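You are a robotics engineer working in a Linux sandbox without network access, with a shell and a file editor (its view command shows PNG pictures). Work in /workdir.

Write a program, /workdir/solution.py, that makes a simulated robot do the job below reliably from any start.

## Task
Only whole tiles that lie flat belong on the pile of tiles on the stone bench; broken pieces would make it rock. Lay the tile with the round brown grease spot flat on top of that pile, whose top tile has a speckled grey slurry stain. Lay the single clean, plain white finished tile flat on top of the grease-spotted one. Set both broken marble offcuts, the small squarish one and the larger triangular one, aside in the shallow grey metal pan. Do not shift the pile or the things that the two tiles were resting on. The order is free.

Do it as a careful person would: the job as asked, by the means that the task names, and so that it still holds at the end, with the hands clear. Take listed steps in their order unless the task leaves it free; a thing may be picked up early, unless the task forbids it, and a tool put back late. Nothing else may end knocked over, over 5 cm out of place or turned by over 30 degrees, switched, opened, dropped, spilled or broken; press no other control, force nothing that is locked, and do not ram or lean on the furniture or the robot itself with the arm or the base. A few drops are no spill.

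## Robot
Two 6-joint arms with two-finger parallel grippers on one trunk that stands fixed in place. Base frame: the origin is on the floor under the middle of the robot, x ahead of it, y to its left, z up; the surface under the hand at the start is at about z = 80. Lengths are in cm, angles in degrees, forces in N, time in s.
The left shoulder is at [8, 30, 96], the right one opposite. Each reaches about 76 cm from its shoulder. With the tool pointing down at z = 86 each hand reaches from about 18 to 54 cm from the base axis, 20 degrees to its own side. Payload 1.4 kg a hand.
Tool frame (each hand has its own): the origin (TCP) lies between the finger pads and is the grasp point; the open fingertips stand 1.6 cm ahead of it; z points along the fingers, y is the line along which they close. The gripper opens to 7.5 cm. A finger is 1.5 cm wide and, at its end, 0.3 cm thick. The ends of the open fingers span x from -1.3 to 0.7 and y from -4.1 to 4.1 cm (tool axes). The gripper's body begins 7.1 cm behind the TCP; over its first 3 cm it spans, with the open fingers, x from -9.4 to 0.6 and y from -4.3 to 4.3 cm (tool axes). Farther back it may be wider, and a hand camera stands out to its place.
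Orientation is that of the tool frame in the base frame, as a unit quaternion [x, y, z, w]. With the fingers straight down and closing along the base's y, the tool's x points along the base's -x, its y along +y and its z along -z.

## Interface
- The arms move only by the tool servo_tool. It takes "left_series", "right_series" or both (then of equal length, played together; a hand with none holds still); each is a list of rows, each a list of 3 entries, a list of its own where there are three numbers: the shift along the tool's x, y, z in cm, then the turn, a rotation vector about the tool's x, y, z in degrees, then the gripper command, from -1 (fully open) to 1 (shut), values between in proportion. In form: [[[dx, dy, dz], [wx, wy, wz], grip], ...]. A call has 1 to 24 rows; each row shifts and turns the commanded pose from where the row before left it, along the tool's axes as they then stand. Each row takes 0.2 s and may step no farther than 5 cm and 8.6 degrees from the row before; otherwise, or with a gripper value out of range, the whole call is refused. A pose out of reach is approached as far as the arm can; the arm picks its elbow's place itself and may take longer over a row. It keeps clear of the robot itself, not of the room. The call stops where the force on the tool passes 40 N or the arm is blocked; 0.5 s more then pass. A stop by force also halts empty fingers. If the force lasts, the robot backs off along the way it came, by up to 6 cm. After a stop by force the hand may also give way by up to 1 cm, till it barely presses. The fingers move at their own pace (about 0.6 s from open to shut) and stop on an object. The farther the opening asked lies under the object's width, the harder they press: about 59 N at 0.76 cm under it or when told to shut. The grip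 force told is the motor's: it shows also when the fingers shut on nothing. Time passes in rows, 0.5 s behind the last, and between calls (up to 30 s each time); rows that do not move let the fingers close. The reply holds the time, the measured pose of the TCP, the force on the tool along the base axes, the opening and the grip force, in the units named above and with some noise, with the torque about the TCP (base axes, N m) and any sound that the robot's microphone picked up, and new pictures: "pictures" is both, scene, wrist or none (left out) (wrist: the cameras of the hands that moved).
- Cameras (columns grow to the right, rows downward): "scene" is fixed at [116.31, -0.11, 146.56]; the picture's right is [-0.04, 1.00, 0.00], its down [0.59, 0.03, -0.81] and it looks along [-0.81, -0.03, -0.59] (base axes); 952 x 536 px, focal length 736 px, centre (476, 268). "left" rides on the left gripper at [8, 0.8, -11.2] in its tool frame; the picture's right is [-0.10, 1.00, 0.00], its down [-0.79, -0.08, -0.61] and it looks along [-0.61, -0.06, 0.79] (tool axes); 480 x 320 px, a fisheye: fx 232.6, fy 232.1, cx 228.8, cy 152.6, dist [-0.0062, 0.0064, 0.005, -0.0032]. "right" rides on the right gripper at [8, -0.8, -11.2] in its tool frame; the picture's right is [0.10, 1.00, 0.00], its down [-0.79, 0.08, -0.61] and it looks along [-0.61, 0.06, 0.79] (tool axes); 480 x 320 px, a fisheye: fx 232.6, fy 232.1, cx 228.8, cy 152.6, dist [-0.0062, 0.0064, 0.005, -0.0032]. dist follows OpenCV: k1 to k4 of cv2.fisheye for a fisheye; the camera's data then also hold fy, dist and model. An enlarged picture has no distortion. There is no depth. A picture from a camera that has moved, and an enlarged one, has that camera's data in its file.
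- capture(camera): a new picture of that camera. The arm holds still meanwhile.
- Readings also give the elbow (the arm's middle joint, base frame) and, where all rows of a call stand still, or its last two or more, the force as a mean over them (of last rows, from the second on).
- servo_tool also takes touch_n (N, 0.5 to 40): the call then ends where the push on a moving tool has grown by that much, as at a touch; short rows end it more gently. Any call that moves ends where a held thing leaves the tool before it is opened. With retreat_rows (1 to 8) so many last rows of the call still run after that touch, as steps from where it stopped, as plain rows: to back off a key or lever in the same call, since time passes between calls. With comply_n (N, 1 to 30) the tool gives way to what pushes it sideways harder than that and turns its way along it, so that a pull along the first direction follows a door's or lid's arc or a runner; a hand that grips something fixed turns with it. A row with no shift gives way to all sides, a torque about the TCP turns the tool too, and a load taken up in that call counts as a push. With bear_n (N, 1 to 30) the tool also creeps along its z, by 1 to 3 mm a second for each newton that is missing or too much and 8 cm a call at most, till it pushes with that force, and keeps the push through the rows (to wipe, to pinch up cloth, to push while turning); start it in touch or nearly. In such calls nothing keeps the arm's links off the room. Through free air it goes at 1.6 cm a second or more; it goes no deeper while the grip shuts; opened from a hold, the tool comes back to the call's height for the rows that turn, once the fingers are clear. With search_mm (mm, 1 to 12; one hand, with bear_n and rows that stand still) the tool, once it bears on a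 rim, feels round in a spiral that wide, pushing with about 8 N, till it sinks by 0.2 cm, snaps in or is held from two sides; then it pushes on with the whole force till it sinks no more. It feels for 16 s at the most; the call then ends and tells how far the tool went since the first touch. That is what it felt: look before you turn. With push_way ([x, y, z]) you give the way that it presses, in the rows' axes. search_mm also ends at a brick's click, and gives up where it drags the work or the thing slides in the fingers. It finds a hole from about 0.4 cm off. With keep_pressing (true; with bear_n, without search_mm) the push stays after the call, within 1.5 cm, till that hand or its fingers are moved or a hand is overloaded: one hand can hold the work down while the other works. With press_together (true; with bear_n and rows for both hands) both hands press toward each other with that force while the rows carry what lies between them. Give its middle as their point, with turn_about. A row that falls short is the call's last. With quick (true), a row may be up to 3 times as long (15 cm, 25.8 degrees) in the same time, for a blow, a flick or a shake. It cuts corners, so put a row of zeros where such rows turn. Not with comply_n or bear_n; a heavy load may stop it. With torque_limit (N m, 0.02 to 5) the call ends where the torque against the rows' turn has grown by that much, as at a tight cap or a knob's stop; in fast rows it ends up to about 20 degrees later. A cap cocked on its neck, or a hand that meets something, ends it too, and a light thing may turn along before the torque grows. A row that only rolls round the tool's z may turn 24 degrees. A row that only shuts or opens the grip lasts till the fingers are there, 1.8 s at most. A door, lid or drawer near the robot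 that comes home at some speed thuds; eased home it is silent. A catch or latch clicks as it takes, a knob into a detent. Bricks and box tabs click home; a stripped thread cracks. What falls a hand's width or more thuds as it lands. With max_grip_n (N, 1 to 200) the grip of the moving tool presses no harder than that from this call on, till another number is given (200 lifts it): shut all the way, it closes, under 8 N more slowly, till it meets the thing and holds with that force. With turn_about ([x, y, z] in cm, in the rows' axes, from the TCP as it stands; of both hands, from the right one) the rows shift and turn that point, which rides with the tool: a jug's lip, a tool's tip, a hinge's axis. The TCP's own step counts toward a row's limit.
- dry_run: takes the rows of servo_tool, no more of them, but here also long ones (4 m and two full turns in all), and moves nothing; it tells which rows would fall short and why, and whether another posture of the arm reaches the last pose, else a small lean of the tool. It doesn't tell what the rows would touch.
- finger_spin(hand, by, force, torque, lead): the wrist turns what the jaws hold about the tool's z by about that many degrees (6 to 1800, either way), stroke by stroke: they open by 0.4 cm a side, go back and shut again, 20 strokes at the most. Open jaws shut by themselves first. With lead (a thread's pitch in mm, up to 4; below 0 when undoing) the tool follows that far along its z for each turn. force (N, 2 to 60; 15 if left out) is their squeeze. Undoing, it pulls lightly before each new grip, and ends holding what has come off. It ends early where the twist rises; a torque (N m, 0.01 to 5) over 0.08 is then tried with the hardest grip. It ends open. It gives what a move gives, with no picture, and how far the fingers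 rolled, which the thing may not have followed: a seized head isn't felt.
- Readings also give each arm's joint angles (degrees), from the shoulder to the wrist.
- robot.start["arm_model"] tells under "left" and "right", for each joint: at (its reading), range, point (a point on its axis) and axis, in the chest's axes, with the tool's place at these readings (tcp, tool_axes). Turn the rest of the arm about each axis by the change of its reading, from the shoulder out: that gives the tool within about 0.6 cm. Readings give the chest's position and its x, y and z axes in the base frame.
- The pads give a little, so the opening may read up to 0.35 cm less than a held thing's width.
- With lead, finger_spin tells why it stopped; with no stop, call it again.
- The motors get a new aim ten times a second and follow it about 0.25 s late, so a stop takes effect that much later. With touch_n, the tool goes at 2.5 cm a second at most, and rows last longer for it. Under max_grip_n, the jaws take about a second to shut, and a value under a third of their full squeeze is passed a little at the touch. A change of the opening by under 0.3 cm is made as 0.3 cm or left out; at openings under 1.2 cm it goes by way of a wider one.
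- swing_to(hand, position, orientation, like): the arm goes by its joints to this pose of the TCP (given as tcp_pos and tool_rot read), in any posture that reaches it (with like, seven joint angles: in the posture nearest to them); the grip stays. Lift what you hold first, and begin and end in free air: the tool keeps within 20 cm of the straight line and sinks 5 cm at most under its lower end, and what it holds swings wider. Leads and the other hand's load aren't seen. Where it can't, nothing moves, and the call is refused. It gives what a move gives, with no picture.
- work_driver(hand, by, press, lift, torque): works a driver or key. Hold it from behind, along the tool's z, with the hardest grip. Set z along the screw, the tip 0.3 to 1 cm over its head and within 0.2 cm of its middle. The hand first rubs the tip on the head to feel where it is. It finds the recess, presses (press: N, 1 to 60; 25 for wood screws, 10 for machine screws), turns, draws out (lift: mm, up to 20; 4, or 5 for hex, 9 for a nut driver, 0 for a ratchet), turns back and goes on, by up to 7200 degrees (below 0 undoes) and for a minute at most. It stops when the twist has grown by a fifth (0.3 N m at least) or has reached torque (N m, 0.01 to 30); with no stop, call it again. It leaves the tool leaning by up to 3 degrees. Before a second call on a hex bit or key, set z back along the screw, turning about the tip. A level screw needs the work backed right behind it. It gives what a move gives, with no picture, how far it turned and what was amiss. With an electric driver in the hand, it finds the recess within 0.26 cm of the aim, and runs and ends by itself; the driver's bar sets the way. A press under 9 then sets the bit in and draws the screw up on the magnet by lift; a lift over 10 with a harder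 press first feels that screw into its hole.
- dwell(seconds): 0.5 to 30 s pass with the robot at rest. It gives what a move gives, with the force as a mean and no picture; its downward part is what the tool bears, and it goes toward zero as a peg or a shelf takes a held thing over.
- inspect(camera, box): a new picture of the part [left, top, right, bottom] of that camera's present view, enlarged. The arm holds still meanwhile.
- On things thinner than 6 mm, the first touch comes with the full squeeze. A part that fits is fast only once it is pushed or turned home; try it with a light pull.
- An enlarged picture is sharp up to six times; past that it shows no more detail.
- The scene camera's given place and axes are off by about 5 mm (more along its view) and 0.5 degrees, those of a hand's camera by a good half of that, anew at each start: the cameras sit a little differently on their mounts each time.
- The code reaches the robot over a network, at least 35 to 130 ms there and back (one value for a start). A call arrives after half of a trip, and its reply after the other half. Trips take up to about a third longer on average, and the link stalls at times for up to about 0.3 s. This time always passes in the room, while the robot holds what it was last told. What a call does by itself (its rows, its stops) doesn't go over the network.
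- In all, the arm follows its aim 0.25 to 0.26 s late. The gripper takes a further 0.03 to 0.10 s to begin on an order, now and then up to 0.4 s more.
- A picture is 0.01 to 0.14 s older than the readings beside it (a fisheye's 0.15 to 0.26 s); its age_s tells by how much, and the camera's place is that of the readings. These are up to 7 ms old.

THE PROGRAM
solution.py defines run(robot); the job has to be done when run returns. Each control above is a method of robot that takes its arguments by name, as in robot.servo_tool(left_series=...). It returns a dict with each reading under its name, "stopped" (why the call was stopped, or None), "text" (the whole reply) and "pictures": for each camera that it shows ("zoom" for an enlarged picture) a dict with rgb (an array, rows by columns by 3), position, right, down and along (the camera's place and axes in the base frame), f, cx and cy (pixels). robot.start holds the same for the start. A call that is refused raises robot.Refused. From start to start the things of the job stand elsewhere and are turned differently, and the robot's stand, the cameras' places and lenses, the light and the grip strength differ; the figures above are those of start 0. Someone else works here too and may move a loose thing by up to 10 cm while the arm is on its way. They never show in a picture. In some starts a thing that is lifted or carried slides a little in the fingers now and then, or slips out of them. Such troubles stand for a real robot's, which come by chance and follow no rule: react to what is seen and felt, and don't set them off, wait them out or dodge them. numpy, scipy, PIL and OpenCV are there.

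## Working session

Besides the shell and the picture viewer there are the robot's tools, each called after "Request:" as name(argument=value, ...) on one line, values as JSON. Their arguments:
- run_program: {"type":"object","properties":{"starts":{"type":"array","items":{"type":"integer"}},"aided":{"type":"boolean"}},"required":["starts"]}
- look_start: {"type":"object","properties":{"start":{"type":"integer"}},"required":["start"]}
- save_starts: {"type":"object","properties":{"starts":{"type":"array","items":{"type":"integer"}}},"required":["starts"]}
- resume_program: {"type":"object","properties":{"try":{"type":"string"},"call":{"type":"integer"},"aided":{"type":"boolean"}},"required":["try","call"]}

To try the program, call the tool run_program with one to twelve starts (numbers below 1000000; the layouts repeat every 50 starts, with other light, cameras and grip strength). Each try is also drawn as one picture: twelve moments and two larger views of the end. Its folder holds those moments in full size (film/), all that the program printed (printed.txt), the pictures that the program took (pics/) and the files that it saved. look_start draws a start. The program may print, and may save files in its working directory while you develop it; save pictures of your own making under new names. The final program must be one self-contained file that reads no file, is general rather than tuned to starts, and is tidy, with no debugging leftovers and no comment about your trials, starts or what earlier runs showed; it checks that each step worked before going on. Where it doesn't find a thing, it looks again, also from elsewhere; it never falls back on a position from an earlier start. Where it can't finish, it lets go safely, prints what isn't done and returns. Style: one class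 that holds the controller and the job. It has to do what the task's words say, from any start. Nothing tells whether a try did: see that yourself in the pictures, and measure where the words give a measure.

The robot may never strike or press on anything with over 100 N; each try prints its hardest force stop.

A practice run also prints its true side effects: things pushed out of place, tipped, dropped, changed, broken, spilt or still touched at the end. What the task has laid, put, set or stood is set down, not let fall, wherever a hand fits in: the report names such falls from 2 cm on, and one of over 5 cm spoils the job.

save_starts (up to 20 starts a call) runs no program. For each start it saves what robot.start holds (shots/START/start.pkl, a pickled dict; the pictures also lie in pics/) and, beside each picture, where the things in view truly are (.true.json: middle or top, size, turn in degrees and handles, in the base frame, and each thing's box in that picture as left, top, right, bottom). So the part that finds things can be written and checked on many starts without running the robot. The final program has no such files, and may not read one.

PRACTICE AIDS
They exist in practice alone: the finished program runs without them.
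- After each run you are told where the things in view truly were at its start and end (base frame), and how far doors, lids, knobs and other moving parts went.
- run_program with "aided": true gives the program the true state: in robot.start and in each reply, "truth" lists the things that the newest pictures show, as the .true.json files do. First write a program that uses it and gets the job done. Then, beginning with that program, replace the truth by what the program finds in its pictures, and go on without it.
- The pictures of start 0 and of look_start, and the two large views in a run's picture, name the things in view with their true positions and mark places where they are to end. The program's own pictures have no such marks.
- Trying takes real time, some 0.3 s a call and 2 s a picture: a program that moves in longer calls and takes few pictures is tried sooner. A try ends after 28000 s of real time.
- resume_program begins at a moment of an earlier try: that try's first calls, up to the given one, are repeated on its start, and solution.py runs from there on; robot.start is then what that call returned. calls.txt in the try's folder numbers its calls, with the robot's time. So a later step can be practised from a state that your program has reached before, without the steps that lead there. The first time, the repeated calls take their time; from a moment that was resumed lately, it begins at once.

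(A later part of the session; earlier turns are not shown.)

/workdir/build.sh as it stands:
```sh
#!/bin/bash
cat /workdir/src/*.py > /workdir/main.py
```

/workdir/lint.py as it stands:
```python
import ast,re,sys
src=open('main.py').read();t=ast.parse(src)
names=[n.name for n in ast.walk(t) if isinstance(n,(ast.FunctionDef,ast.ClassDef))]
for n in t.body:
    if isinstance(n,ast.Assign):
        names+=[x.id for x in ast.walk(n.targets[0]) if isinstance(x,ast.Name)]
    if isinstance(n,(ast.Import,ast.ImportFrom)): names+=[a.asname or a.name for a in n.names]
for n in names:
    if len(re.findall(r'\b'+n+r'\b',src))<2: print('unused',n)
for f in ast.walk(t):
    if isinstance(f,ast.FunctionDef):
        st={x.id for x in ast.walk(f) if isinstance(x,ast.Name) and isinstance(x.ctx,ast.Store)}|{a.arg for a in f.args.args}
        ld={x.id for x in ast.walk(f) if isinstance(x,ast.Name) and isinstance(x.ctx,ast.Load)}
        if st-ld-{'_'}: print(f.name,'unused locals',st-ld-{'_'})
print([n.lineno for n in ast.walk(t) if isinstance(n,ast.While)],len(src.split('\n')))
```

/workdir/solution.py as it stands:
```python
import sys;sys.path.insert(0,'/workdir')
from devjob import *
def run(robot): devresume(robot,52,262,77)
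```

```bash
cd /workdir && ./build.sh && cp main.py solution.py && timeout 100 python lint.py; awk 'length>120' solution.py | head; grep -n "open(\|import \|pickle\|truth\|print(" solution.py; sed -n 1,75p solution.py
```

```text
unused __init__
edges unused locals {'self'}
edge_profiles unused locals {'self'}
rest_pose unused locals {'self'}
[688] 1954
11:from collections import Counter
12:from functools import reduce
13:from itertools import product
14:from types import SimpleNamespace as Record
16:import cv2
17:import numpy as np
18:from scipy.ndimage import gaussian_filter, gaussian_filter1d, map_coordinates, maximum_filter, maximum_filter1d
19:from scipy.spatial import ConvexHull
20:from scipy.spatial.transform import Rotation
1931:            print("Setback:", setback)
1949:        print("Not done: " + ", ".join(self.left_to_do()) if self.left_to_do() else "Done.")
"""Lay two whole tiles on the pile and set two offcuts aside in the pan.

The tiles are wider than the jaws, so each is pinched by its faces where it overhangs
its support, laid on the pile with the pinched end overhanging, and pushed flush.
The offcuts are picked up from above.

One Kalman filter holds the places of all things and the errors of the arms and cameras;
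every picture updates it by matching the things' edges.  Lengths are in cm, angles in
degrees, and a pose is a 4 x 4 matrix in the base frame.
"""
from collections import Counter
from functools import reduce
from itertools import product
from types import SimpleNamespace as Record

import cv2
import numpy as np
from scipy.ndimage import gaussian_filter, gaussian_filter1d, map_coordinates, maximum_filter, maximum_filter1d
from scipy.spatial import ConvexHull
from scipy.spatial.transform import Rotation

HANDS = ("left", "right")
SIDES = {"left": 1, "right": -1}
JOINTS = [0, 1, 3, 4, 5, 6]
UP = np.array([0.0, 0.0, 1.0])
BENCH = 80.0
SLAB = 1.0
OPEN = 7.5
ROW = (4.9, 8.5)


def rectangle(length, width):
    return np.array([[1, 1], [-1, 1], [-1, -1], [1, -1]]) * [length / 2, width / 2]


# Outlines run anticlockwise about a thing's origin, which is the middle of its top face.
TILE = rectangle(15.0, 12.0)
PAN = rectangle(16.7, 12.7)
PAN_HEIGHT, PAN_FLOOR, PAN_WALL = 2.2, 0.2, 0.4
RACK = rectangle(15.0, 16.4)
WHEEL = 5.0 * np.array([[np.cos(a), np.sin(a)] for a in np.arange(24) * np.pi / 12])
OFFCUTS = {
    "triangular offcut": np.array([[-4.68, -1.63], [5.22, -1.63], [-0.54, 3.26]]),
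    "small offcut": np.array([[-1.71, -1.23], [1.96, -1.23], [1.47, 1.62], [-1.99, 0.78]]),
}
TILES = ("grease-spotted tile", "finished tile")
TILE_MASS, OFFCUT_MASS = 0.49, 0.05
TILE_SQUEEZE, OFFCUT_SQUEEZE = 200, 28
TIPS = np.arange(0, 15.1, 2.5)
RUN_UP = 2.5
NARROW = 1.4
TRUNK = (rectangle(22.0, 90.0), 0.0, 93.0)
UNSURVEYED = (rectangle(60.0, 120.0) + [65, 0], BENCH, BENCH + 15)

# The part of the bench that is searched for loose things, and the places (with yaw and pitch)
# from which the left hand looks over it; the right hand's are their mirror images.
WITHIN_REACH = (20, 64, -54, 46)
TILE_REGION = (28, 84, -50, 56)
OUTLOOKS = [((44, 20, 28), -10, 62), ((37, 9, 23), -25, 79), ((34, 30, 21), 0, 85), ((30, 44, 22), 30, 75)]

# The score from which a match counts as that offcut; small outlines are more easily mimicked.
LIKENESS = {"triangular offcut": 0.68, "small offcut": 0.83}

# The share of a thing's visible edges that must be found for it to count as seen.
FOUND = 0.55

# How often the job may be taken up anew, in all and for any one thing.
ATTEMPTS, PATIENCE = 30, 8

# A finger is a wedge-shaped plate.  By tool z: its far edge in x, and its thickness.
FINGER_Z = [-6.7, -4.9, -4.4, -3.6, -1.0, 1.6]
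FINGER_X = [-9.4, -9.4, -7.0, -5.5, -3.0, -0.55]
FINGER_THICK = [2.3, 2.3, 2.0, 1.6, 0.7, 0.3]
FINGER_EDGE = 0.6
FINGER_TIP = 1.6
```

Request:
run_program(starts=[264])

```text
start 264: the program ran to its end; ended at 468 s after 389 calls; force stops 0; side effects: none; picture: runs/055_start264/film.png
truly, at the start (base frame, cm): grease-spotted tile middle [58.5, -15.2, 87.5], turned 90.0 degrees; slurry-stained tile middle [59.0, 5.0, 90.5], turned 90.0 degrees; finished tile middle [56.4, 27.5, 93.0], turned 90.0 degrees; marble offcut middle [51.2, 15.4, 80.5], turned 156.0 degrees; settling pan middle [42.8, -7.2, 81.1], turned 0.0 degrees; marble offcut middle [37.9, -36.8, 80.5], turned -163.0 degrees; drying rack middle [59.0, -20.0, 83.5], turned 90.0 degrees; spare polishing wheel middle [56.5, 27.9, 86.2], turned 90.0 degrees; batch card middle [68.0, -53.0, 80.1], turned -90.0 degrees; raw tile middle [59.0, 5.0, 88.5], turned 90.0 degrees; raw tile middle [59.0, 5.0, 89.5], turned 90.0 degrees; raw tile middle [59.0, 5.0, 87.5], turned 90.0 degrees; raw tile middle [59.0, 5.0, 84.5], turned 90.0 degrees; raw tile middle [59.0, 5.0, 83.5], turned 90.0 degrees; raw tile middle [59.0, 5.0, 82.5], turned 90.0 degrees; raw tile middle [59.0, 5.0, 81.5], turned 90.0 degrees
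truly, at the end (base frame, cm): grease-spotted tile middle [58.9, 5.2, 91.4], turned 91.0 degrees; slurry-stained tile middle [59.2, 5.0, 90.4], turned 90.0 degrees; finished tile middle [58.7, 4.8, 92.4], turned 90.0 degrees; marble offcut middle [45.3, -11.2, 80.9], turned 130.0 degrees; settling pan middle [42.8, -7.2, 81.1], turned 0.0 degrees; marble offcut middle [42.8, -6.7, 80.9], turned -91.0 degrees; spare polishing wheel middle [56.5, 27.9, 86.3], turned 90.0 degrees; drying rack middle [59.0, -20.0, 83.5], turned 90.0 degrees; batch card middle [68.0, -53.0, 80.1], turned -90.0 degrees
Setback: no way to take the small offcut to the pan
Setback: the left hand was stopped: stopped in row 5 (left hand): the held thing left the tool; the commanded pose is now the measured one
Setback: the small offcut is not where it was
Done.
```

View /workdir/runs/055_start264/film.png

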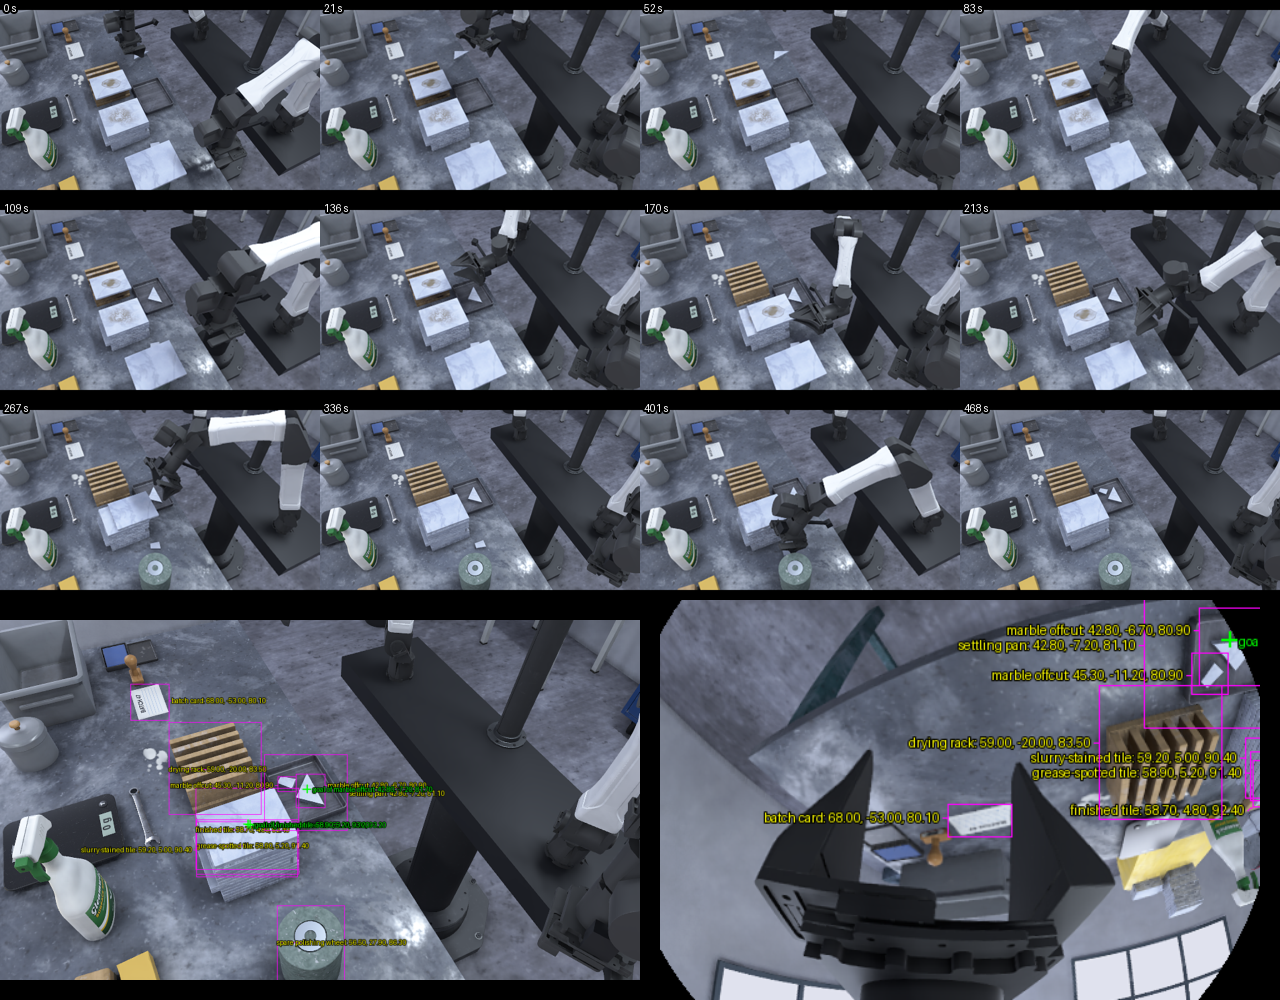

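```bash
cd /workdir && cmp main.py solution.py && cat runs/055_start264/printed.txt && grep -n -i "left the tool\|stopped" runs/055_start264/calls.txt | head
```

```text
Setback: no way to take the small offcut to the pan
Setback: the left hand was stopped: stopped in row 5 (left hand): the held thing left the tool; the commanded pose is now the measured one
Setback: the small offcut is not where it was
Done.
```

Request:
run_program(starts=[265,266,267,268,269,270,271,272])

```text
start 265: the program ran to its end; ended at 516 s after 409 calls; force stops 0; side effects: none; picture: runs/056_start265/film.png
truly, at the start (base frame, cm): grease-spotted tile middle [58.5, -15.2, 87.5], turned 90.0 degrees; slurry-stained tile middle [59.0, 5.0, 90.5], turned 90.0 degrees; finished tile middle [56.4, 27.5, 93.0], turned 90.0 degrees; marble offcut middle [35.4, 5.6, 80.5], turned -76.0 degrees; settling pan middle [42.0, -9.0, 81.1], turned 180.0 degrees; marble offcut middle [35.9, -25.8, 80.5], turned -91.0 degrees; drying rack middle [59.0, -20.0, 83.5], turned 90.0 degrees; spare polishing wheel middle [56.5, 27.9, 86.2], turned 90.0 degrees; batch card middle [68.0, -53.0, 80.1], turned -90.0 degrees; raw tile middle [59.0, 5.0, 88.5], turned 90.0 degrees; raw tile middle [59.0, 5.0, 89.5], turned 90.0 degrees; raw tile middle [59.0, 5.0, 87.5], turned 90.0 degrees; raw tile middle [59.0, 5.0, 84.5], turned 90.0 degrees; raw tile middle [59.0, 5.0, 83.5], turned 90.0 degrees; raw tile middle [59.0, 5.0, 82.5], turned 90.0 degrees; raw tile middle [59.0, 5.0, 81.5], turned 90.0 degrees
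truly, at the end (base frame, cm): grease-spotted tile middle [59.1, 4.4, 91.5], turned 90.0 degrees; slurry-stained tile middle [59.2, 5.0, 90.5], turned 90.0 degrees; finished tile middle [59.0, 4.5, 92.5], turned 90.0 degrees; marble offcut middle [44.4, -14.8, 80.9], turned -46.0 degrees; settling pan middle [42.2, -10.3, 81.1], turned 180.0 degrees; marble offcut middle [42.3, -9.5, 80.9], turned -92.0 degrees; spare polishing wheel middle [56.5, 27.9, 86.3], turned 90.0 degrees; drying rack middle [59.0, -20.0, 83.5], turned 90.0 degrees
Setback: the small offcut is not where it was
Setback: the right hand was stopped: stopped in row 5 (right hand): the held thing left the tool; the commanded pose is now the measured one
Setback: the fingers did not close on the small offcut
Done.

start 266: the program ran to its end; ended at 306 s after 266 calls; force stops 0; side effects: none; picture: runs/056_start266/film.png
truly, at the start (base frame, cm): grease-spotted tile middle [63.5, -20.2, 87.5], turned 90.0 degrees; slurry-stained tile middle [64.0, 0.0, 90.5], turned 90.0 degrees; finished tile middle [61.4, 22.5, 93.0], turned 90.0 degrees; marble offcut middle [45.1, 5.1, 80.5], turned 123.0 degrees; settling pan middle [47.0, -14.0, 81.1], turned 180.0 degrees; marble offcut middle [47.0, -31.7, 80.5], turned 128.0 degrees; spare polishing wheel middle [61.5, 22.9, 86.2], turned 90.0 degrees; drying rack middle [64.0, -25.0, 83.5], turned 90.0 degrees; raw tile middle [64.0, 0.0, 88.5], turned 90.0 degrees; raw tile middle [64.0, 0.0, 89.5], turned 90.0 degrees; raw tile middle [64.0, 0.0, 87.5], turned 90.0 degrees; raw tile middle [64.0, 0.0, 84.5], turned 90.0 degrees; raw tile middle [64.0, 0.0, 83.5], turned 90.0 degrees; raw tile middle [64.0,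 0.0, 82.5], turned 90.0 degrees; raw tile middle [64.0, 0.0, 81.5], turned 90.0 degrees; raw tile middle [64.0, 0.0, 80.5], turned 90.0 degrees
truly, at the end (base frame, cm): grease-spotted tile middle [64.2, 0.3, 91.4], turned 91.0 degrees; slurry-stained tile middle [64.2, 0.0, 90.4], turned 90.0 degrees; finished tile middle [64.1, 0.1, 92.4], turned 90.0 degrees; marble offcut middle [48.5, -11.1, 80.9], turned 134.0 degrees; settling pan middle [47.0, -14.0, 81.1], turned 180.0 degrees; marble offcut middle [45.2, -16.2, 80.9], turned 139.0 degrees; spare polishing wheel middle [61.5, 22.9, 86.3], turned 90.0 degrees; drying rack middle [64.0, -25.0, 83.5], turned 90.0 degrees
Done.

start 267: the program ran to its end; ended at 334 s after 275 calls; force stops 0; side effects: none; picture: runs/056_start267/film.png
truly, at the start (base frame, cm): grease-spotted tile middle [58.5, -10.2, 87.5], turned 90.0 degrees; slurry-stained tile middle [59.0, 10.0, 90.5], turned 90.0 degrees; finished tile middle [56.4, 32.5, 93.0], turned 90.0 degrees; marble offcut middle [43.7, 12.2, 80.5], turned -77.0 degrees; settling pan middle [40.7, -0.4, 81.1], turned -80.0 degrees; marble offcut middle [43.5, -33.9, 80.5], turned -175.0 degrees; drying rack middle [59.0, -15.0, 83.5], turned 90.0 degrees; spare polishing wheel middle [56.5, 32.9, 86.2], turned 90.0 degrees; raw tile middle [59.0, 10.0, 88.5], turned 90.0 degrees; batch card middle [68.0, -48.0, 80.1], turned -90.0 degrees; raw tile middle [59.0, 10.0, 89.5], turned 90.0 degrees; raw tile middle [59.0, 10.0, 87.5], turned 90.0 degrees; raw tile middle [59.0, 10.0, 84.5], turned 90.0 degrees; raw tile middle [59.0, 10.0, 83.5], turned 90.0 degrees; raw tile middle [59.0, 10.0, 82.5], turned 90.0 degrees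; raw tile middle [59.0, 10.0, 81.5], turned 90.0 degrees
truly, at the end (base frame, cm): grease-spotted tile middle [59.1, 10.9, 91.4], turned 90.0 degrees; slurry-stained tile middle [59.2, 10.0, 90.4], turned 90.0 degrees; finished tile middle [59.1, 11.6, 92.4], turned 90.0 degrees; marble offcut middle [35.9, -0.4, 80.9], turned -19.0 degrees; settling pan middle [40.7, -0.4, 81.1], turned -80.0 degrees; marble offcut middle [42.9, -1.4, 80.9], turned -116.0 degrees; spare polishing wheel middle [56.5, 32.9, 86.3], turned 90.0 degrees; batch card middle [68.0, -48.0, 80.1], turned -90.0 degrees; drying rack middle [59.0, -15.0, 83.5], turned 90.0 degrees
truly, parts that move: bench scale tare button slides from 0 (shut) to 2 (open) mm: -0 at the start, -0 to -0 on the way, -0 at the end
Done.

start 268: the program ran to its end; ended at 337 s after 292 calls; force stops 0; side effects: none; picture: runs/056_start268/film.png
truly, at the start (base frame, cm): grease-spotted tile middle [58.5, -20.2, 87.5], turned 90.0 degrees; slurry-stained tile middle [59.0, 0.0, 90.5], turned 90.0 degrees; finished tile middle [56.4, 22.5, 93.0], turned 90.0 degrees; marble offcut middle [51.5, 10.2, 80.5], turned 69.0 degrees; settling pan middle [41.0, -11.1, 81.1], turned -10.0 degrees; marble offcut middle [44.2, -38.4, 80.5], turned -177.0 degrees; drying rack middle [59.0, -25.0, 83.5], turned 90.0 degrees; spare polishing wheel middle [56.5, 22.9, 86.2], turned 90.0 degrees; raw tile middle [59.0, 0.0, 88.5], turned 90.0 degrees; raw tile middle [59.0, 0.0, 89.5], turned 90.0 degrees; raw tile middle [59.0, 0.0, 87.5], turned 90.0 degrees; raw tile middle [59.0, 0.0, 84.5], turned 90.0 degrees; raw tile middle [59.0, 0.0, 83.5], turned 90.0 degrees; raw tile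 middle [59.0, 0.0, 82.5], turned 90.0 degrees; raw tile middle [59.0, 0.0, 81.5], turned 90.0 degrees; raw tile middle [59.0, 0.0, 80.5], turned 90.0 degrees
truly, at the end (base frame, cm): grease-spotted tile middle [59.0, 0.3, 91.4], turned 91.0 degrees; slurry-stained tile middle [59.2, 0.0, 90.4], turned 90.0 degrees; finished tile middle [58.9, 0.4, 92.4], turned 91.0 degrees; marble offcut middle [42.1, -6.5, 80.9], turned 8.0 degrees; settling pan middle [41.2, -10.9, 81.1], turned -10.0 degrees; marble offcut middle [39.3, -12.4, 80.9], turned 135.0 degrees; spare polishing wheel middle [56.5, 22.9, 86.3], turned 90.0 degrees; drying rack middle [59.0, -25.0, 83.5], turned 90.0 degrees; batch card middle [68.0, -58.0, 80.1], turned -90.0 degrees
truly, parts that move: green belt button slides from 0 (shut) to 5 (open) mm: -0 at the start, -0 to -0 on the way, -0 at the end
Setback: no way to take the small offcut to the pan
Done.

start 269: the program ran to its end; ended at 347 s after 279 calls; force stops 0; side effects: none; picture: runs/056_start269/film.png
truly, at the start (base frame, cm): grease-spotted tile middle [58.5, -10.2, 87.5], turned 90.0 degrees; slurry-stained tile middle [59.0, 10.0, 90.5], turned 90.0 degrees; finished tile middle [56.4, 32.5, 93.0], turned 90.0 degrees; marble offcut middle [38.6, 23.5, 80.5], turned 28.0 degrees; settling pan middle [40.1, 8.4, 81.1], turned 89.0 degrees; marble offcut middle [38.9, -25.0, 80.5], turned 90.0 degrees; drying rack middle [59.0, -15.0, 83.5], turned 90.0 degrees; spare polishing wheel middle [56.5, 32.9, 86.2], turned 90.0 degrees; batch card middle [68.0, -48.0, 80.1], turned -90.0 degrees; raw tile middle [59.0, 10.0, 88.5], turned 90.0 degrees; raw tile middle [59.0, 10.0,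 89.5], turned 90.0 degrees; raw tile middle [59.0, 10.0, 87.5], turned 90.0 degrees; raw tile middle [59.0, 10.0, 84.5], turned 90.0 degrees; raw tile middle [59.0, 10.0, 83.5], turned 90.0 degrees; raw tile middle [59.0, 10.0, 82.5], turned 90.0 degrees; raw tile middle [59.0, 10.0, 81.5], turned 90.0 degrees
truly, at the end (base frame, cm): grease-spotted tile middle [59.1, 10.2, 91.4], turned 90.0 degrees; slurry-stained tile middle [59.2, 10.0, 90.4], turned 90.0 degrees; finished tile middle [59.0, 10.0, 92.4], turned 90.0 degrees; marble offcut middle [44.4, 6.1, 80.9], turned -48.0 degrees; settling pan middle [40.1, 8.4, 81.1], turned 88.0 degrees; marble offcut middle [38.9, 9.8, 80.9], turned 53.0 degrees; spare polishing wheel middle [56.5, 32.9, 86.3], turned 90.0 degrees; batch card middle [68.0, -48.0, 80.1], turned -90.0 degrees
Done.

start 270: the program ran to its end; ended at 361 s after 289 calls; force stops 0; side effects: none; picture: runs/056_start270/film.png
truly, at the start (base frame, cm): grease-spotted tile middle [53.5, -10.2, 87.5], turned 90.0 degrees; slurry-stained tile middle [54.0, 10.0, 90.5], turned 90.0 degrees; finished tile middle [51.4, 32.5, 93.0], turned 90.0 degrees; marble offcut middle [38.2, 10.6, 80.5], turned -159.0 degrees; settling pan middle [37.0, -4.0, 81.1], turned 180.0 degrees; marble offcut middle [38.7, -27.3, 80.5], turned -83.0 degrees; drying rack middle [54.0, -15.0, 83.5], turned 90.0 degrees; spare polishing wheel middle [51.5, 32.9, 86.2], turned 90.0 degrees; batch card middle [63.0, -48.0, 80.1], turned -90.0 degrees; raw tile middle [54.0, 10.0, 88.5], turned 90.0 degrees; raw tile middle [54.0, 10.0, 89.5], turned 90.0 degrees; raw tile middle [54.0, 10.0, 87.5], turned 90.0 degrees; raw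 tile middle [54.0, 10.0, 84.5], turned 90.0 degrees; raw tile middle [54.0, 10.0, 83.5], turned 90.0 degrees; raw tile middle [54.0, 10.0, 82.5], turned 90.0 degrees; raw tile middle [54.0, 10.0, 81.5], turned 90.0 degrees
truly, at the end (base frame, cm): grease-spotted tile middle [54.1, 10.1, 91.4], turned 90.0 degrees; slurry-stained tile middle [54.2, 10.0, 90.4], turned 90.0 degrees; finished tile middle [53.9, 10.0, 92.4], turned 90.0 degrees; marble offcut middle [36.9, 1.4, 81.3], turned -156.0 degrees; settling pan middle [37.0, -4.0, 81.1], turned -180.0 degrees; marble offcut middle [38.3, -1.9, 80.9], turned -34.0 degrees; spare polishing wheel middle [51.5, 32.9, 86.3], turned 90.0 degrees; batch card middle [63.0, -48.0, 80.1], turned -90.0 degrees; drying rack middle [54.0, -15.0, 83.5], turned 90.0 degrees; raw tile middle [54.1, 10.0, 89.4], turned 90.0 degrees; rubber stamp middle [64.0, -59.0, 83.9], turned -90.0 degrees; raw tile middle [54.1, 10.0, 88.5], turned 90.0 degrees; raw tile middle [54.1, 10.0, 87.5], turned 90.0 degrees; raw tile middle [54.1, 10.0, 84.5], turned 90.0 degrees; raw tile middle [55.6, 10.0, 86.5], turned 90.0 degrees; raw tile middle [54.0, 10.0, 83.5], turned 90.0 degrees
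Setback: the left hand was stopped: stopped in row 6 (left hand): the held thing left the tool; the commanded pose is now the measured one
Done.

start 271: the program ran to its end; ended at 399 s after 319 calls; force stops 0; side effects: none; picture: runs/056_start271/film.png
truly, at the start (base frame, cm): grease-spotted tile middle [53.5, -15.2, 87.5], turned 90.0 degrees; slurry-stained tile middle [54.0, 5.0, 90.5], turned 90.0 degrees; finished tile middle [51.4, 27.5, 93.0], turned 90.0 degrees; marble offcut middle [38.6, 6.5, 80.5], turned -13.0 degrees; settling pan middle [37.0, -9.0, 81.1], turned 180.0 degrees; marble offcut middle [39.1, -37.5, 80.5], turned 124.0 degrees; drying rack middle [54.0, -20.0, 83.5], turned 90.0 degrees; spare polishing wheel middle [51.5, 27.9, 86.2], turned 90.0 degrees; batch card middle [63.0, -53.0, 80.1], turned -90.0 degrees; raw tile middle [54.0, 5.0, 88.5], turned 90.0 degrees; raw tile middle [54.0, 5.0, 89.5], turned 90.0 degrees; raw tile middle [54.0, 5.0, 87.5], turned 90.0 degrees; raw tile middle [54.0, 5.0, 84.5], turned 90.0 degrees; raw tile middle [54.0, 5.0, 83.5], turned 90.0 degrees; raw tile middle [54.0, 5.0, 82.5], turned 90.0 degrees; raw tile middle [54.0, 5.0, 81.5], turned 90.0 degrees
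truly, at the end (base frame, cm): grease-spotted tile middle [54.2, 5.0, 91.4], turned 90.0 degrees; slurry-stained tile middle [54.2, 5.0, 90.4], turned 90.0 degrees; finished tile middle [54.0, 4.9, 92.4], turned 90.0 degrees; marble offcut middle [37.7, -4.0, 80.9], turned -13.0 degrees; settling pan middle [37.0, -9.0, 81.1], turned -180.0 degrees; marble offcut middle [35.3, -10.3, 80.9], turned 140.0 degrees; spare polishing wheel middle [51.5, 27.9, 86.3], turned 90.0 degrees; drying rack middle [54.0, -20.0, 83.5], turned 90.0 degrees; batch card middle [63.0, -53.0, 80.1], turned -90.0 degrees; rubber stamp middle [64.0, -64.0, 83.9], turned -90.0 degrees
truly, parts that move: green belt button slides from 0 (shut) to 5 (open) mm: -0 at the start, -0 to -0 on the way, -0 at the end; bench scale tare button slides from 0 (shut) to 2 (open) mm: -0 at the start, -0 to -0 on the way, -0 at the end
Setback: the triangular offcut is not where it was
Done.

start 272: the program ran to its end; ended at 313 s after 267 calls; force stops 0; side effects: none; picture: runs/056_start272/film.png
truly, at the start (base frame, cm): grease-spotted tile middle [63.5, -15.2, 87.5], turned 90.0 degrees; slurry-stained tile middle [64.0, 5.0, 90.5], turned 90.0 degrees; finished tile middle [61.4, 27.5, 93.0], turned 90.0 degrees; marble offcut middle [40.9, 4.7, 80.5], turned -54.0 degrees; settling pan middle [47.0, -9.0, 81.1], turned 180.0 degrees; marble offcut middle [42.9, -25.4, 80.5], turned 22.0 degrees; spare polishing wheel middle [61.5, 27.9, 86.2], turned 90.0 degrees; drying rack middle [64.0, -20.0, 83.5], turned 90.0 degrees; raw tile middle [64.0, 5.0, 88.5], turned 90.0 degrees; raw tile middle [64.0, 5.0, 89.5], turned 90.0 degrees; raw tile middle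 [64.0, 5.0, 87.5], turned 90.0 degrees; raw tile middle [64.0, 5.0, 84.5], turned 90.0 degrees; raw tile middle [64.0, 5.0, 83.5], turned 90.0 degrees; raw tile middle [64.0, 5.0, 82.5], turned 90.0 degrees; raw tile middle [64.0, 5.0, 81.5], turned 90.0 degrees; raw tile middle [64.0, 5.0, 80.5], turned 90.0 degrees
truly, at the end (base frame, cm): grease-spotted tile middle [63.9, 4.9, 91.4], turned 89.0 degrees; slurry-stained tile middle [64.2, 5.0, 90.4], turned 90.0 degrees; finished tile middle [63.9, 5.0, 92.4], turned 90.0 degrees; marble offcut middle [45.3, -3.8, 80.9], turned -92.0 degrees; settling pan middle [47.0, -9.0, 81.1], turned 180.0 degrees; marble offcut middle [47.1, -9.3, 80.9], turned 82.0 degrees; spare polishing wheel middle [61.5, 27.9, 86.3], turned 90.0 degrees
Done.
```

View /workdir/runs/056_start267/film.png

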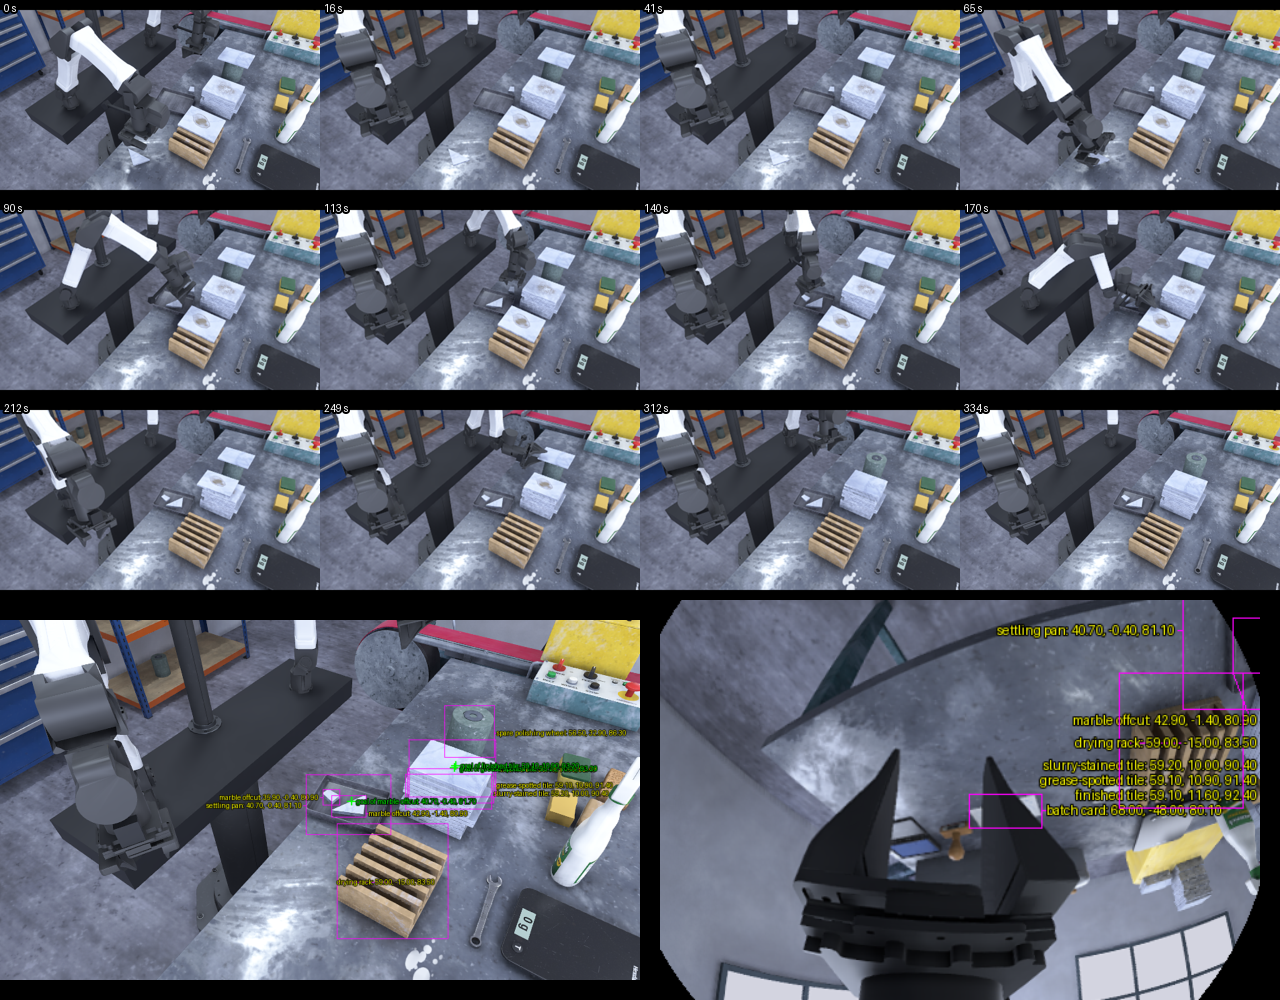

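View /workdir/runs/056_start270/film.png

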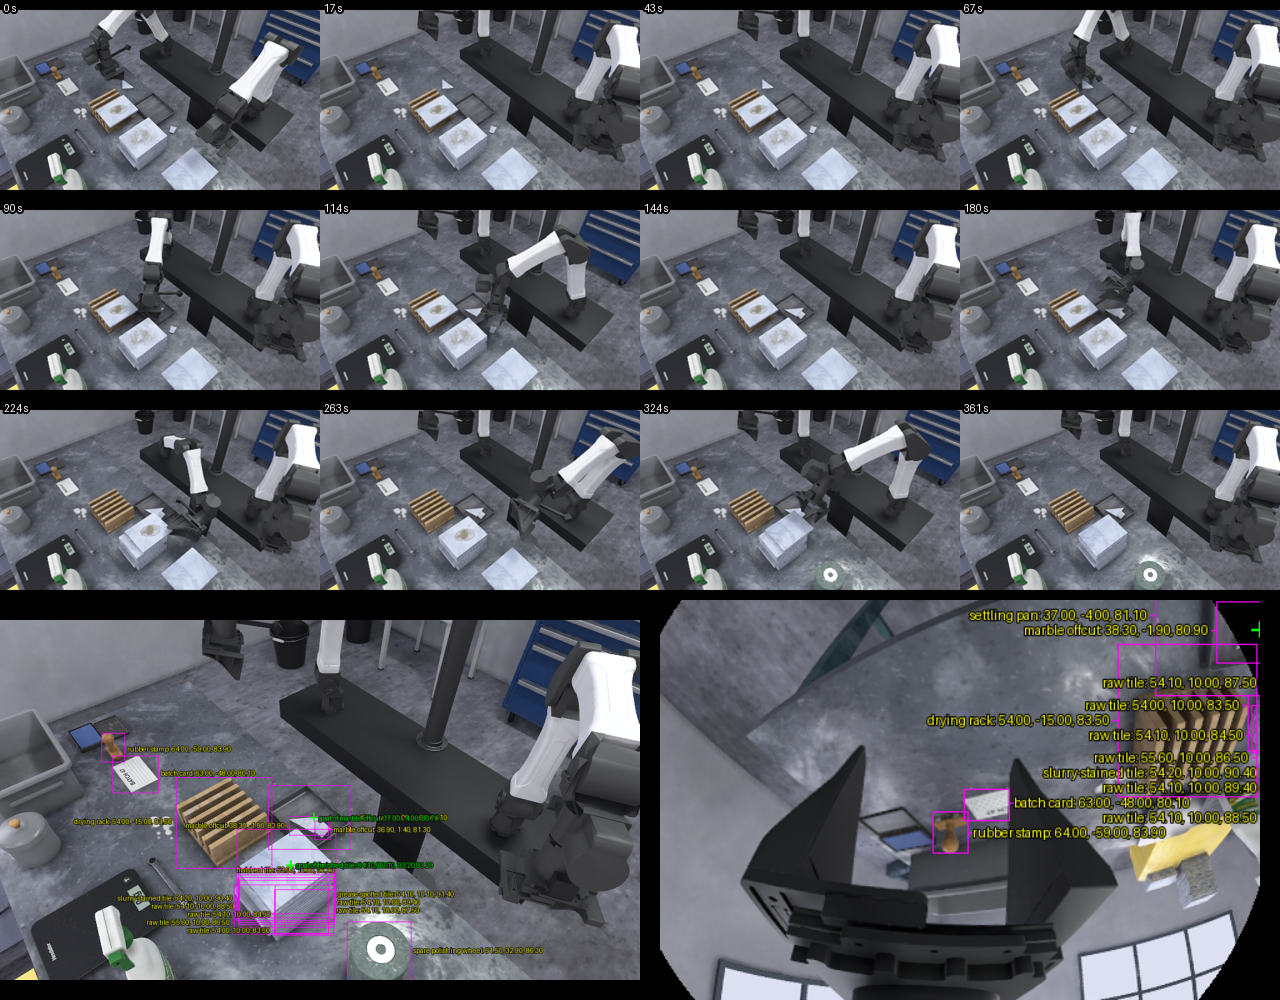

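```bash
cd /workdir && cat src/60_tiles.py
```

```text
    # -------------------------------------------------------------- holding

    def take_hold(self, hand, thing, where, deviations):
        thing.origin, thing.holder, thing.pose = thing.pose, hand, np.linalg.inv(self.tool(hand)) @ where
        self.arms[hand].load, self.arms[hand].borne = thing, 0.0
        self.set_doubt(thing, deviations)

    def let_go(self, thing, z):
        """Note that a thing now lies flat with its top at height z."""
        where = self.where(thing)
        self.arms[thing.holder].load, thing.holder, thing.fallen = None, None, False
        thing.pose = pose([*place(where)[:2], z], turn(heading(where) * UP))
        self.set_doubt(thing, [0.7, 0.7, 0.1, 0.05, 0.05, 4])

    def check_hold(self, thing):
        """Make sure that a thing is still between the fingers, shut them again if they have
        gone slack, and see where it has slid to."""
        for _ in range(4):
            if self.reply[thing.holder + "_grip_force"] < min(25, self.arms[thing.holder].squeeze / 2):
                self.grip(thing.holder, 0.0)
        self.loosen(thing, [0.7, 0.05, 0.7, 3, 5, 3] if thing.name in TILES else [0.4, 0.1, 0.4, 2, 5, 2])
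        if thing.name in TILES and self.watch([thing]).get(thing.name, 1) < FOUND:
            self.loosen(thing, [1.5, 0.1, 1.5, 6, 15, 6])
            self.watch([thing])
        self.look(thing.holder)
        if self.width(thing.holder) < 0.4:
            raise Setback(f"the {thing.name} slipped out of the fingers")

    # -------------------------------------------------------------- the tiles

    @staticmethod
    def finger_face():
        z, x = np.meshgrid(np.arange(FINGER_TIP, -6.7, -0.3), np.arange(FINGER_EDGE, -9.5, -0.285))
        return np.c_[x.ravel(), 0 * x.ravel(), z.ravel()][(x >= np.interp(z, FINGER_Z, FINGER_X)).ravel()]

    def overhang(self, grips):
        """How far a tile must overhang the pile for the lower finger to stay clear of it."""
        points = apply(grips, self.finger_face())
        return np.where(np.abs(points[..., 1]) < 6.6, points[..., 0], -9).max(-1) + 7.5 + 0.7

    @staticmethod
    def seat(tile):
        """How a tile rests, with the end to be pinched towards its -x."""
        return tile.pose if tile.fallen else levelled(tile.pose)

    def pinches(self, tile):
        """Ways to pinch a tile by its faces clear of what it rests on: the tool's pose in the
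        tile's axes, the opening, the overhang that the lower finger needs on the pile, and a cost.
        A fallen tile's pose is less sure, so the wider opening is the better one for it."""
        face = self.finger_face()
        spots = np.array(list(product(np.arange(-8, -4, 0.2), np.arange(-6.6, 6.7, 0.2), [-SLAB / 2])))
        found = []
        for roll, yaw in product((-90, 90), range(-60, 61, 10)):
            grips = hand_pose(spots, yaw, 0, roll)
            points = apply(grips, face)[..., :2]
            under = outside(TILE, points) < 0
            count = under.sum(1)
            middle = (points * under[..., None]).sum(1) / np.maximum(count, 1)[:, None]
            spread = (points - middle[:, None]) * under[..., None]
            spread = np.swapaxes(spread, 1, 2) @ spread / np.maximum(count, 1)[:, None, None]
            sag = norm(np.linalg.solve(spread + 1e-3 * np.eye(2), middle[..., None])[..., 0])
            overhang = self.overhang(grips)
            usable = (count > 25) & (overhang < 5.2) & ~(under & (face[:, 2] < -4)).any(1)
            grips, overhang, sag = grips[usable], overhang[usable], sag[usable]
            for opening, penalty in ((4.7, 0), (3.2, 60)) if tile.fallen else ((3.2, 0),):
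                fingers = apply(self.seat(tile) @ grips, self.finger_points(opening))
                gap = np.minimum(self.room(fingers, [tile.name]), fingers[..., 2] - BENCH - 1).min(1)
                cost = penalty + sag + 40 * np.maximum(0.9 - gap, 0) + 8 * np.maximum(overhang - 3.5, 0)
                order = np.flatnonzero(gap > 0.5)[np.argsort(cost[gap > 0.5])]
                found += [Record(grip=grips[i], opening=opening, overhang=overhang[i], cost=cost[i])
                          for i in (order[::len(order) // 16 + 1] if tile.fallen else order[:40:4])]
        return found

    def laid_pose(self, overhang, tip=0):
        """Where the tile is to be when it is let go over the pile."""
        return tipped(levelled(self.things[self.top].pose) @ pose([-overhang, 0, SLAB]), 7.5, tip)

    @staticmethod
    def pinch_path(grip, normal=UP):
        """The poses from which a hand looks at a tile with this normal and slides on to it."""
        ahead = unit(grip[:3, 2] - (grip[:3, 2] @ normal) * normal)
        before = nudged(grip, np.r_[-4.5 * ahead, 4 * np.cross(normal, ahead)])
        return np.array([shifted(before, 8 * UP), before, grip])

    @staticmethod
    def carry_path(start, end):
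        height = max(place(start)[2], place(end)[2]) + 3.5
        return np.array([start, *(shifted(tool, (height - place(tool)[2]) * UP) for tool in (start, end)), end])

    def along(self, corners):
        return np.concatenate([corners[:1], *(self.between(a, b, 6) for a, b in zip(corners, corners[1:]))])

    def tip_costs(self, hand, paths, tiles):
        """The cost of each tilt of a tile, by how near to their stops it brings the joints."""
        spare = np.minimum(self.leeway(hand, paths[..., 1, :, :]), self.leeway(hand, paths[..., 2, :, :], tiles) + 2)
        return (2.5 * TIPS + self.stretch(hand, paths[..., 2, :, :])
                + 3 * np.maximum(6 - spare, 0) + 1000 * (spare < 1.5))

    def plan_tile(self, tile):
        """The cheapest pinch with which one arm can take the tile to the pile.  Where the wrist
        cannot hold the tool level, the tile is tipped as it is taken or laid."""
        seat, support = self.seat(tile), self.things[tile.name + " support"]
        pivot = min(7.5, apply(np.linalg.inv(seat) @ support.pose, at_height(support.outline, 0))[:, 0].max())
        options, plans = self.pinches(tile), []
        takes = np.array([[tipped(seat, pivot, tip) for tip in TIPS[:1 if tile.fallen else None]]] * len(options))
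        lays = np.array([[self.laid_pose(option.overhang, tip) for tip in TIPS] for option in options])
        paths = [np.array([[self.pinch_path(where @ option.grip, normal) for where in row]
                           for option, row in zip(options, wheres)])
                 for wheres, normal in ((takes, seat[:3, 2]), (lays, UP))]
        for hand in HANDS if options else ():
            costs, here = [self.tip_costs(hand, *ends) for ends in zip(paths, (takes, lays))], self.tool(hand)
            for option, take, lay, take_cost, lay_cost in zip(options, *paths, *costs):
                for tip, path, cost in zip(TIPS, take, take_cost):
                    detour = norm(step_between(here, path[0])[3:]) > 15
                    plans.append(Record(hand=hand, grip=option.grip, pivot=pivot, tip=tip, path=path,
                                        lay=lay[lay_cost.argmin()], opening=min(OPEN, option.opening + 0.45 * tip),
                                        cost=option.cost + cost + lay_cost.min() + 6 * detour))
        for plan in sorted(plans, key=lambda plan: plan.cost)[:400]:
            if plan.cost < 1000 and self.is_clear(plan, tile):
                return plan
        raise Setback(f"no way to pinch the {tile.name}")

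    def is_clear(self, plan, tile):
        """Whether the arm can follow a plan for a tile without touching anything else."""
        carry = self.along(self.carry_path(plan.path[2], plan.lay[2]))
        stages = [(self.along(plan.path), plan.opening, None), (self.along(plan.lay[1:]), 4.0, None)]
        if tile.fallen:
            stages += [(self.between(plan.path[2], shifted(plan.path[2], 5 * UP), 3), SLAB, None)]
        else:
            stages += [(carry, SLAB, None), (carry[4:-4], SLAB, Record(outline=TILE, pose=np.linalg.inv(plan.grip)))]
        return all(self.leeway(plan.hand, path).min() > 0
                   and self.clearance(plan.hand, path, opening, [tile.name], load).min() > 0.4
                   for path, opening, load in stages)

    def take_tile(self, tile):
        """Slide the fingers on to a tile, pinch it and take up its weight."""
        plan = self.approach(tile, self.plan_tile)
        hand = plan.hand

        def pinched():
            return tipped(self.seat(tile), plan.pivot, plan.tip)

        self.reach(hand, self.pinch_path(pinched() @ plan.grip, self.seat(tile)[:3, 2])[1], settle=2)
        self.sight(hand, tile, close=True)
        self.creep(hand, pinched() @ plan.grip, pace=0.8, settle=2)
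        self.follow(hand, tile)
        self.shut(hand, SLAB + 0.1, TILE_SQUEEZE)
        if not 0.5 < self.width(hand) < 1.4:
            raise Setback(f"the fingers did not close on the {tile.name}")
        tile.pose = self.seat(tile)
        self.take_hold(hand, tile, pinched(), [0.1, 0.2, 0.1, 1, 1, 1])
        self.bear(hand, 1.0)

    def plan_laying(self, tile):
        """Where to let the tile go, as it now sits in the fingers, and by how much it is tipped."""
        grip = np.linalg.inv(tile.pose)
        wheres = np.array([self.laid_pose(self.overhang(grip), tip) for tip in TIPS])
        paths = np.array([self.pinch_path(where @ grip) for where in wheres])
        best = self.tip_costs(tile.holder, paths, wheres).argmin()
        return wheres[best] @ grip, TIPS[best]

    def lay_tile(self, tile):
        """Carry a tile over the pile and lower it, checking at each stage how it sits in the fingers."""
        hand, here = tile.holder, self.tool(tile.holder)
        lifted = shifted(here, 5 * UP) if tile.fallen else self.carry_path(here, self.plan_laying(tile)[0])[1]
        self.reach(hand, lifted, pace=1.2, settle=1)
        self.check_hold(tile)
        goal = self.plan_laying(tile)[0]
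        if tile.fallen:
            self.travel(hand, shifted(goal, 3.5 * UP), room=2.0, pace=1.5)
            tile.fallen = False
        self.reach(hand, shifted(goal, max(3.5, place(self.tool(hand))[2] - place(goal)[2]) * UP), pace=1.2, settle=1)
        for height in (1.3, 0.0):
            self.check_hold(tile)
            goal, tip = self.plan_laying(tile)
            self.reach(hand, shifted(goal, height * UP), pace=0.8, settle=3)
        self.release_tile(tile, place(self.laid_pose(0))[2], tip)

    def release_tile(self, tile, z, tip):
        """Hand a tile's weight over, open the fingers little by little and draw them out."""
        hand, here = tile.holder, self.tool(tile.holder)
        self.bear(hand, 0.0)
        self.let_go(tile, z)
        for opening in np.geomspace(1.6, min(OPEN, 4.5 + 0.5 * tip), 4):
            self.grip(hand, opening)
            self.reach(hand, here)
        self.creep(hand, self.pinch_path(here)[1], pace=1.2, settle=1)
        self.reach(hand, self.pinch_path(here)[0], pace=1.2)

    def misfit(self, tile):
        """A tile's pose in the axes of the place where it would lie flush on the pile."""
        return np.linalg.inv(self.laid_pose(0)) @ levelled(tile.pose)

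    def on_pile(self, tile):
        return not (tile.holder or tile.fallen) and (np.abs(place(self.misfit(tile))) < [7.0, 5.5, 0.7]).all()

    def is_flush(self, tile, tolerance):
        misfit = self.misfit(tile)
        return (self.on_pile(tile) and norm(place(misfit)[:2]) < tolerance
                and abs(heading(misfit)) < 4.5 * tolerance)

    def push_path(self, tile, normal, pitch):
        """The poses by which a hand pushes one side of a tile into line: from where it looks, from
        where it starts, and where it ends.  An end is pushed with the sloping edges of both open
        fingers, a flank with the back of one."""
        edge = pose([*(normal * TILE[0]), 0], turn(np.degrees(np.arctan2(-normal[1], -normal[0])) * UP))
        grip = hand_pose([0, 0, 0], 0, pitch) @ pose([-np.interp(0.7, FINGER_Z, FINGER_X), 0, -0.7])
        if normal[1]:
            grip = pose([-NARROW / 2 - 0.5, 1.6 * normal[1], 0], turn(90 * normal[1] * UP)) @ grip
        start = levelled(tile.pose) @ edge @ pose([-RUN_UP, 0, 0])
        end = self.laid_pose(0) @ edge @ pose([-0.15, 0, 0])
        end = end @ pose([0, place(np.linalg.inv(end) @ start)[1], 0])
        return np.array([shifted(start, 5 * UP), start, end]) @ grip

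    def plan_push(self, tile):
        """A hand and its way for pushing the side of the tile that juts out most."""
        normals, plans = outward(TILE), []
        juts = (apply(self.misfit(tile), at_height(TILE, 0))[:, :2] @ normals.T).max(0) - (TILE * normals).sum(1)
        normal = normals[juts.argmax()]
        opening = NARROW if normal[1] else OPEN
        for hand, pitch in product(HANDS, (52, 48, 56, 60, 44, 66, 40)):
            path = self.push_path(tile, normal, pitch)
            spare = self.leeway(hand, self.along(path)).min()
            if spare > 0 and self.clearance(hand, self.along(path)[:7], opening).min() > 0.5:
                near = norm(place(self.tool(hand)) - place(path[0])) < 15
                cost = abs(pitch - 52) - min(spare, 12) + self.stretch(hand, path[2]) - 3 * near
                plans.append(Record(hand=hand, normal=normal, pitch=pitch, path=path, opening=opening, cost=cost))
        if not plans:
            raise Setback(f"no way to push the {tile.name} into line")
        return min(plans, key=lambda plan: plan.cost)

    def push_tile(self, tile):
        """Push a tile once towards its place on the pile."""
        plan = self.approach(tile, self.plan_push)
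        self.reach(plan.hand, plan.path[1], settle=2)
        self.look(plan.hand)
        above, start, end = self.push_path(tile, plan.normal, plan.pitch)
        self.creep(plan.hand, end, pace=0.5, settle=1)
        for tool in (start, above):
            self.reach(plan.hand, tool)
        push = place(end) - place(start)
        tile.pose = pose(place(tile.pose) + push * max(0, 1 - RUN_UP / norm(push)), axes(self.laid_pose(0)))
        self.set_doubt(tile, [0.7, 0.7, 0.1, 0.05, 0.05, 3])

    def stack_tile(self, tile):
        """Lay a tile on the pile, and push it until a picture shows it in line."""
        if tile.holder is None and not self.on_pile(tile):
            self.take_tile(tile)
        if tile.holder:
            self.lay_tile(tile)
        for pushes in range(5):
            view = self.zoom_view(tile)
            seen = view and self.observe(view, [tile]).get(tile.name, 0) >= FOUND and self.on_pile(tile)
            if not seen or not pushes and self.is_flush(tile, 2) and not self.recognise([view], tile):
                self.forget(tile.name)
                raise Setback(f"the {tile.name} is not on the pile")
            if self.is_flush(tile, min(0.8 + 0.1 * pushes + 0.2 * self.setbacks[tile.name], 1.4)):
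                self.stacked.append(tile.name)
                return
            self.push_tile(tile)
        raise Setback(f"the {tile.name} is not in line with the pile")
```

```bash
cd /workdir && cp main.py fallback4.py && cp devsol.py solution.py && cat solution.py
```

```text
import sys;sys.path.insert(0,'/workdir')
from devjob import *
def run(robot): devrun(robot)
```

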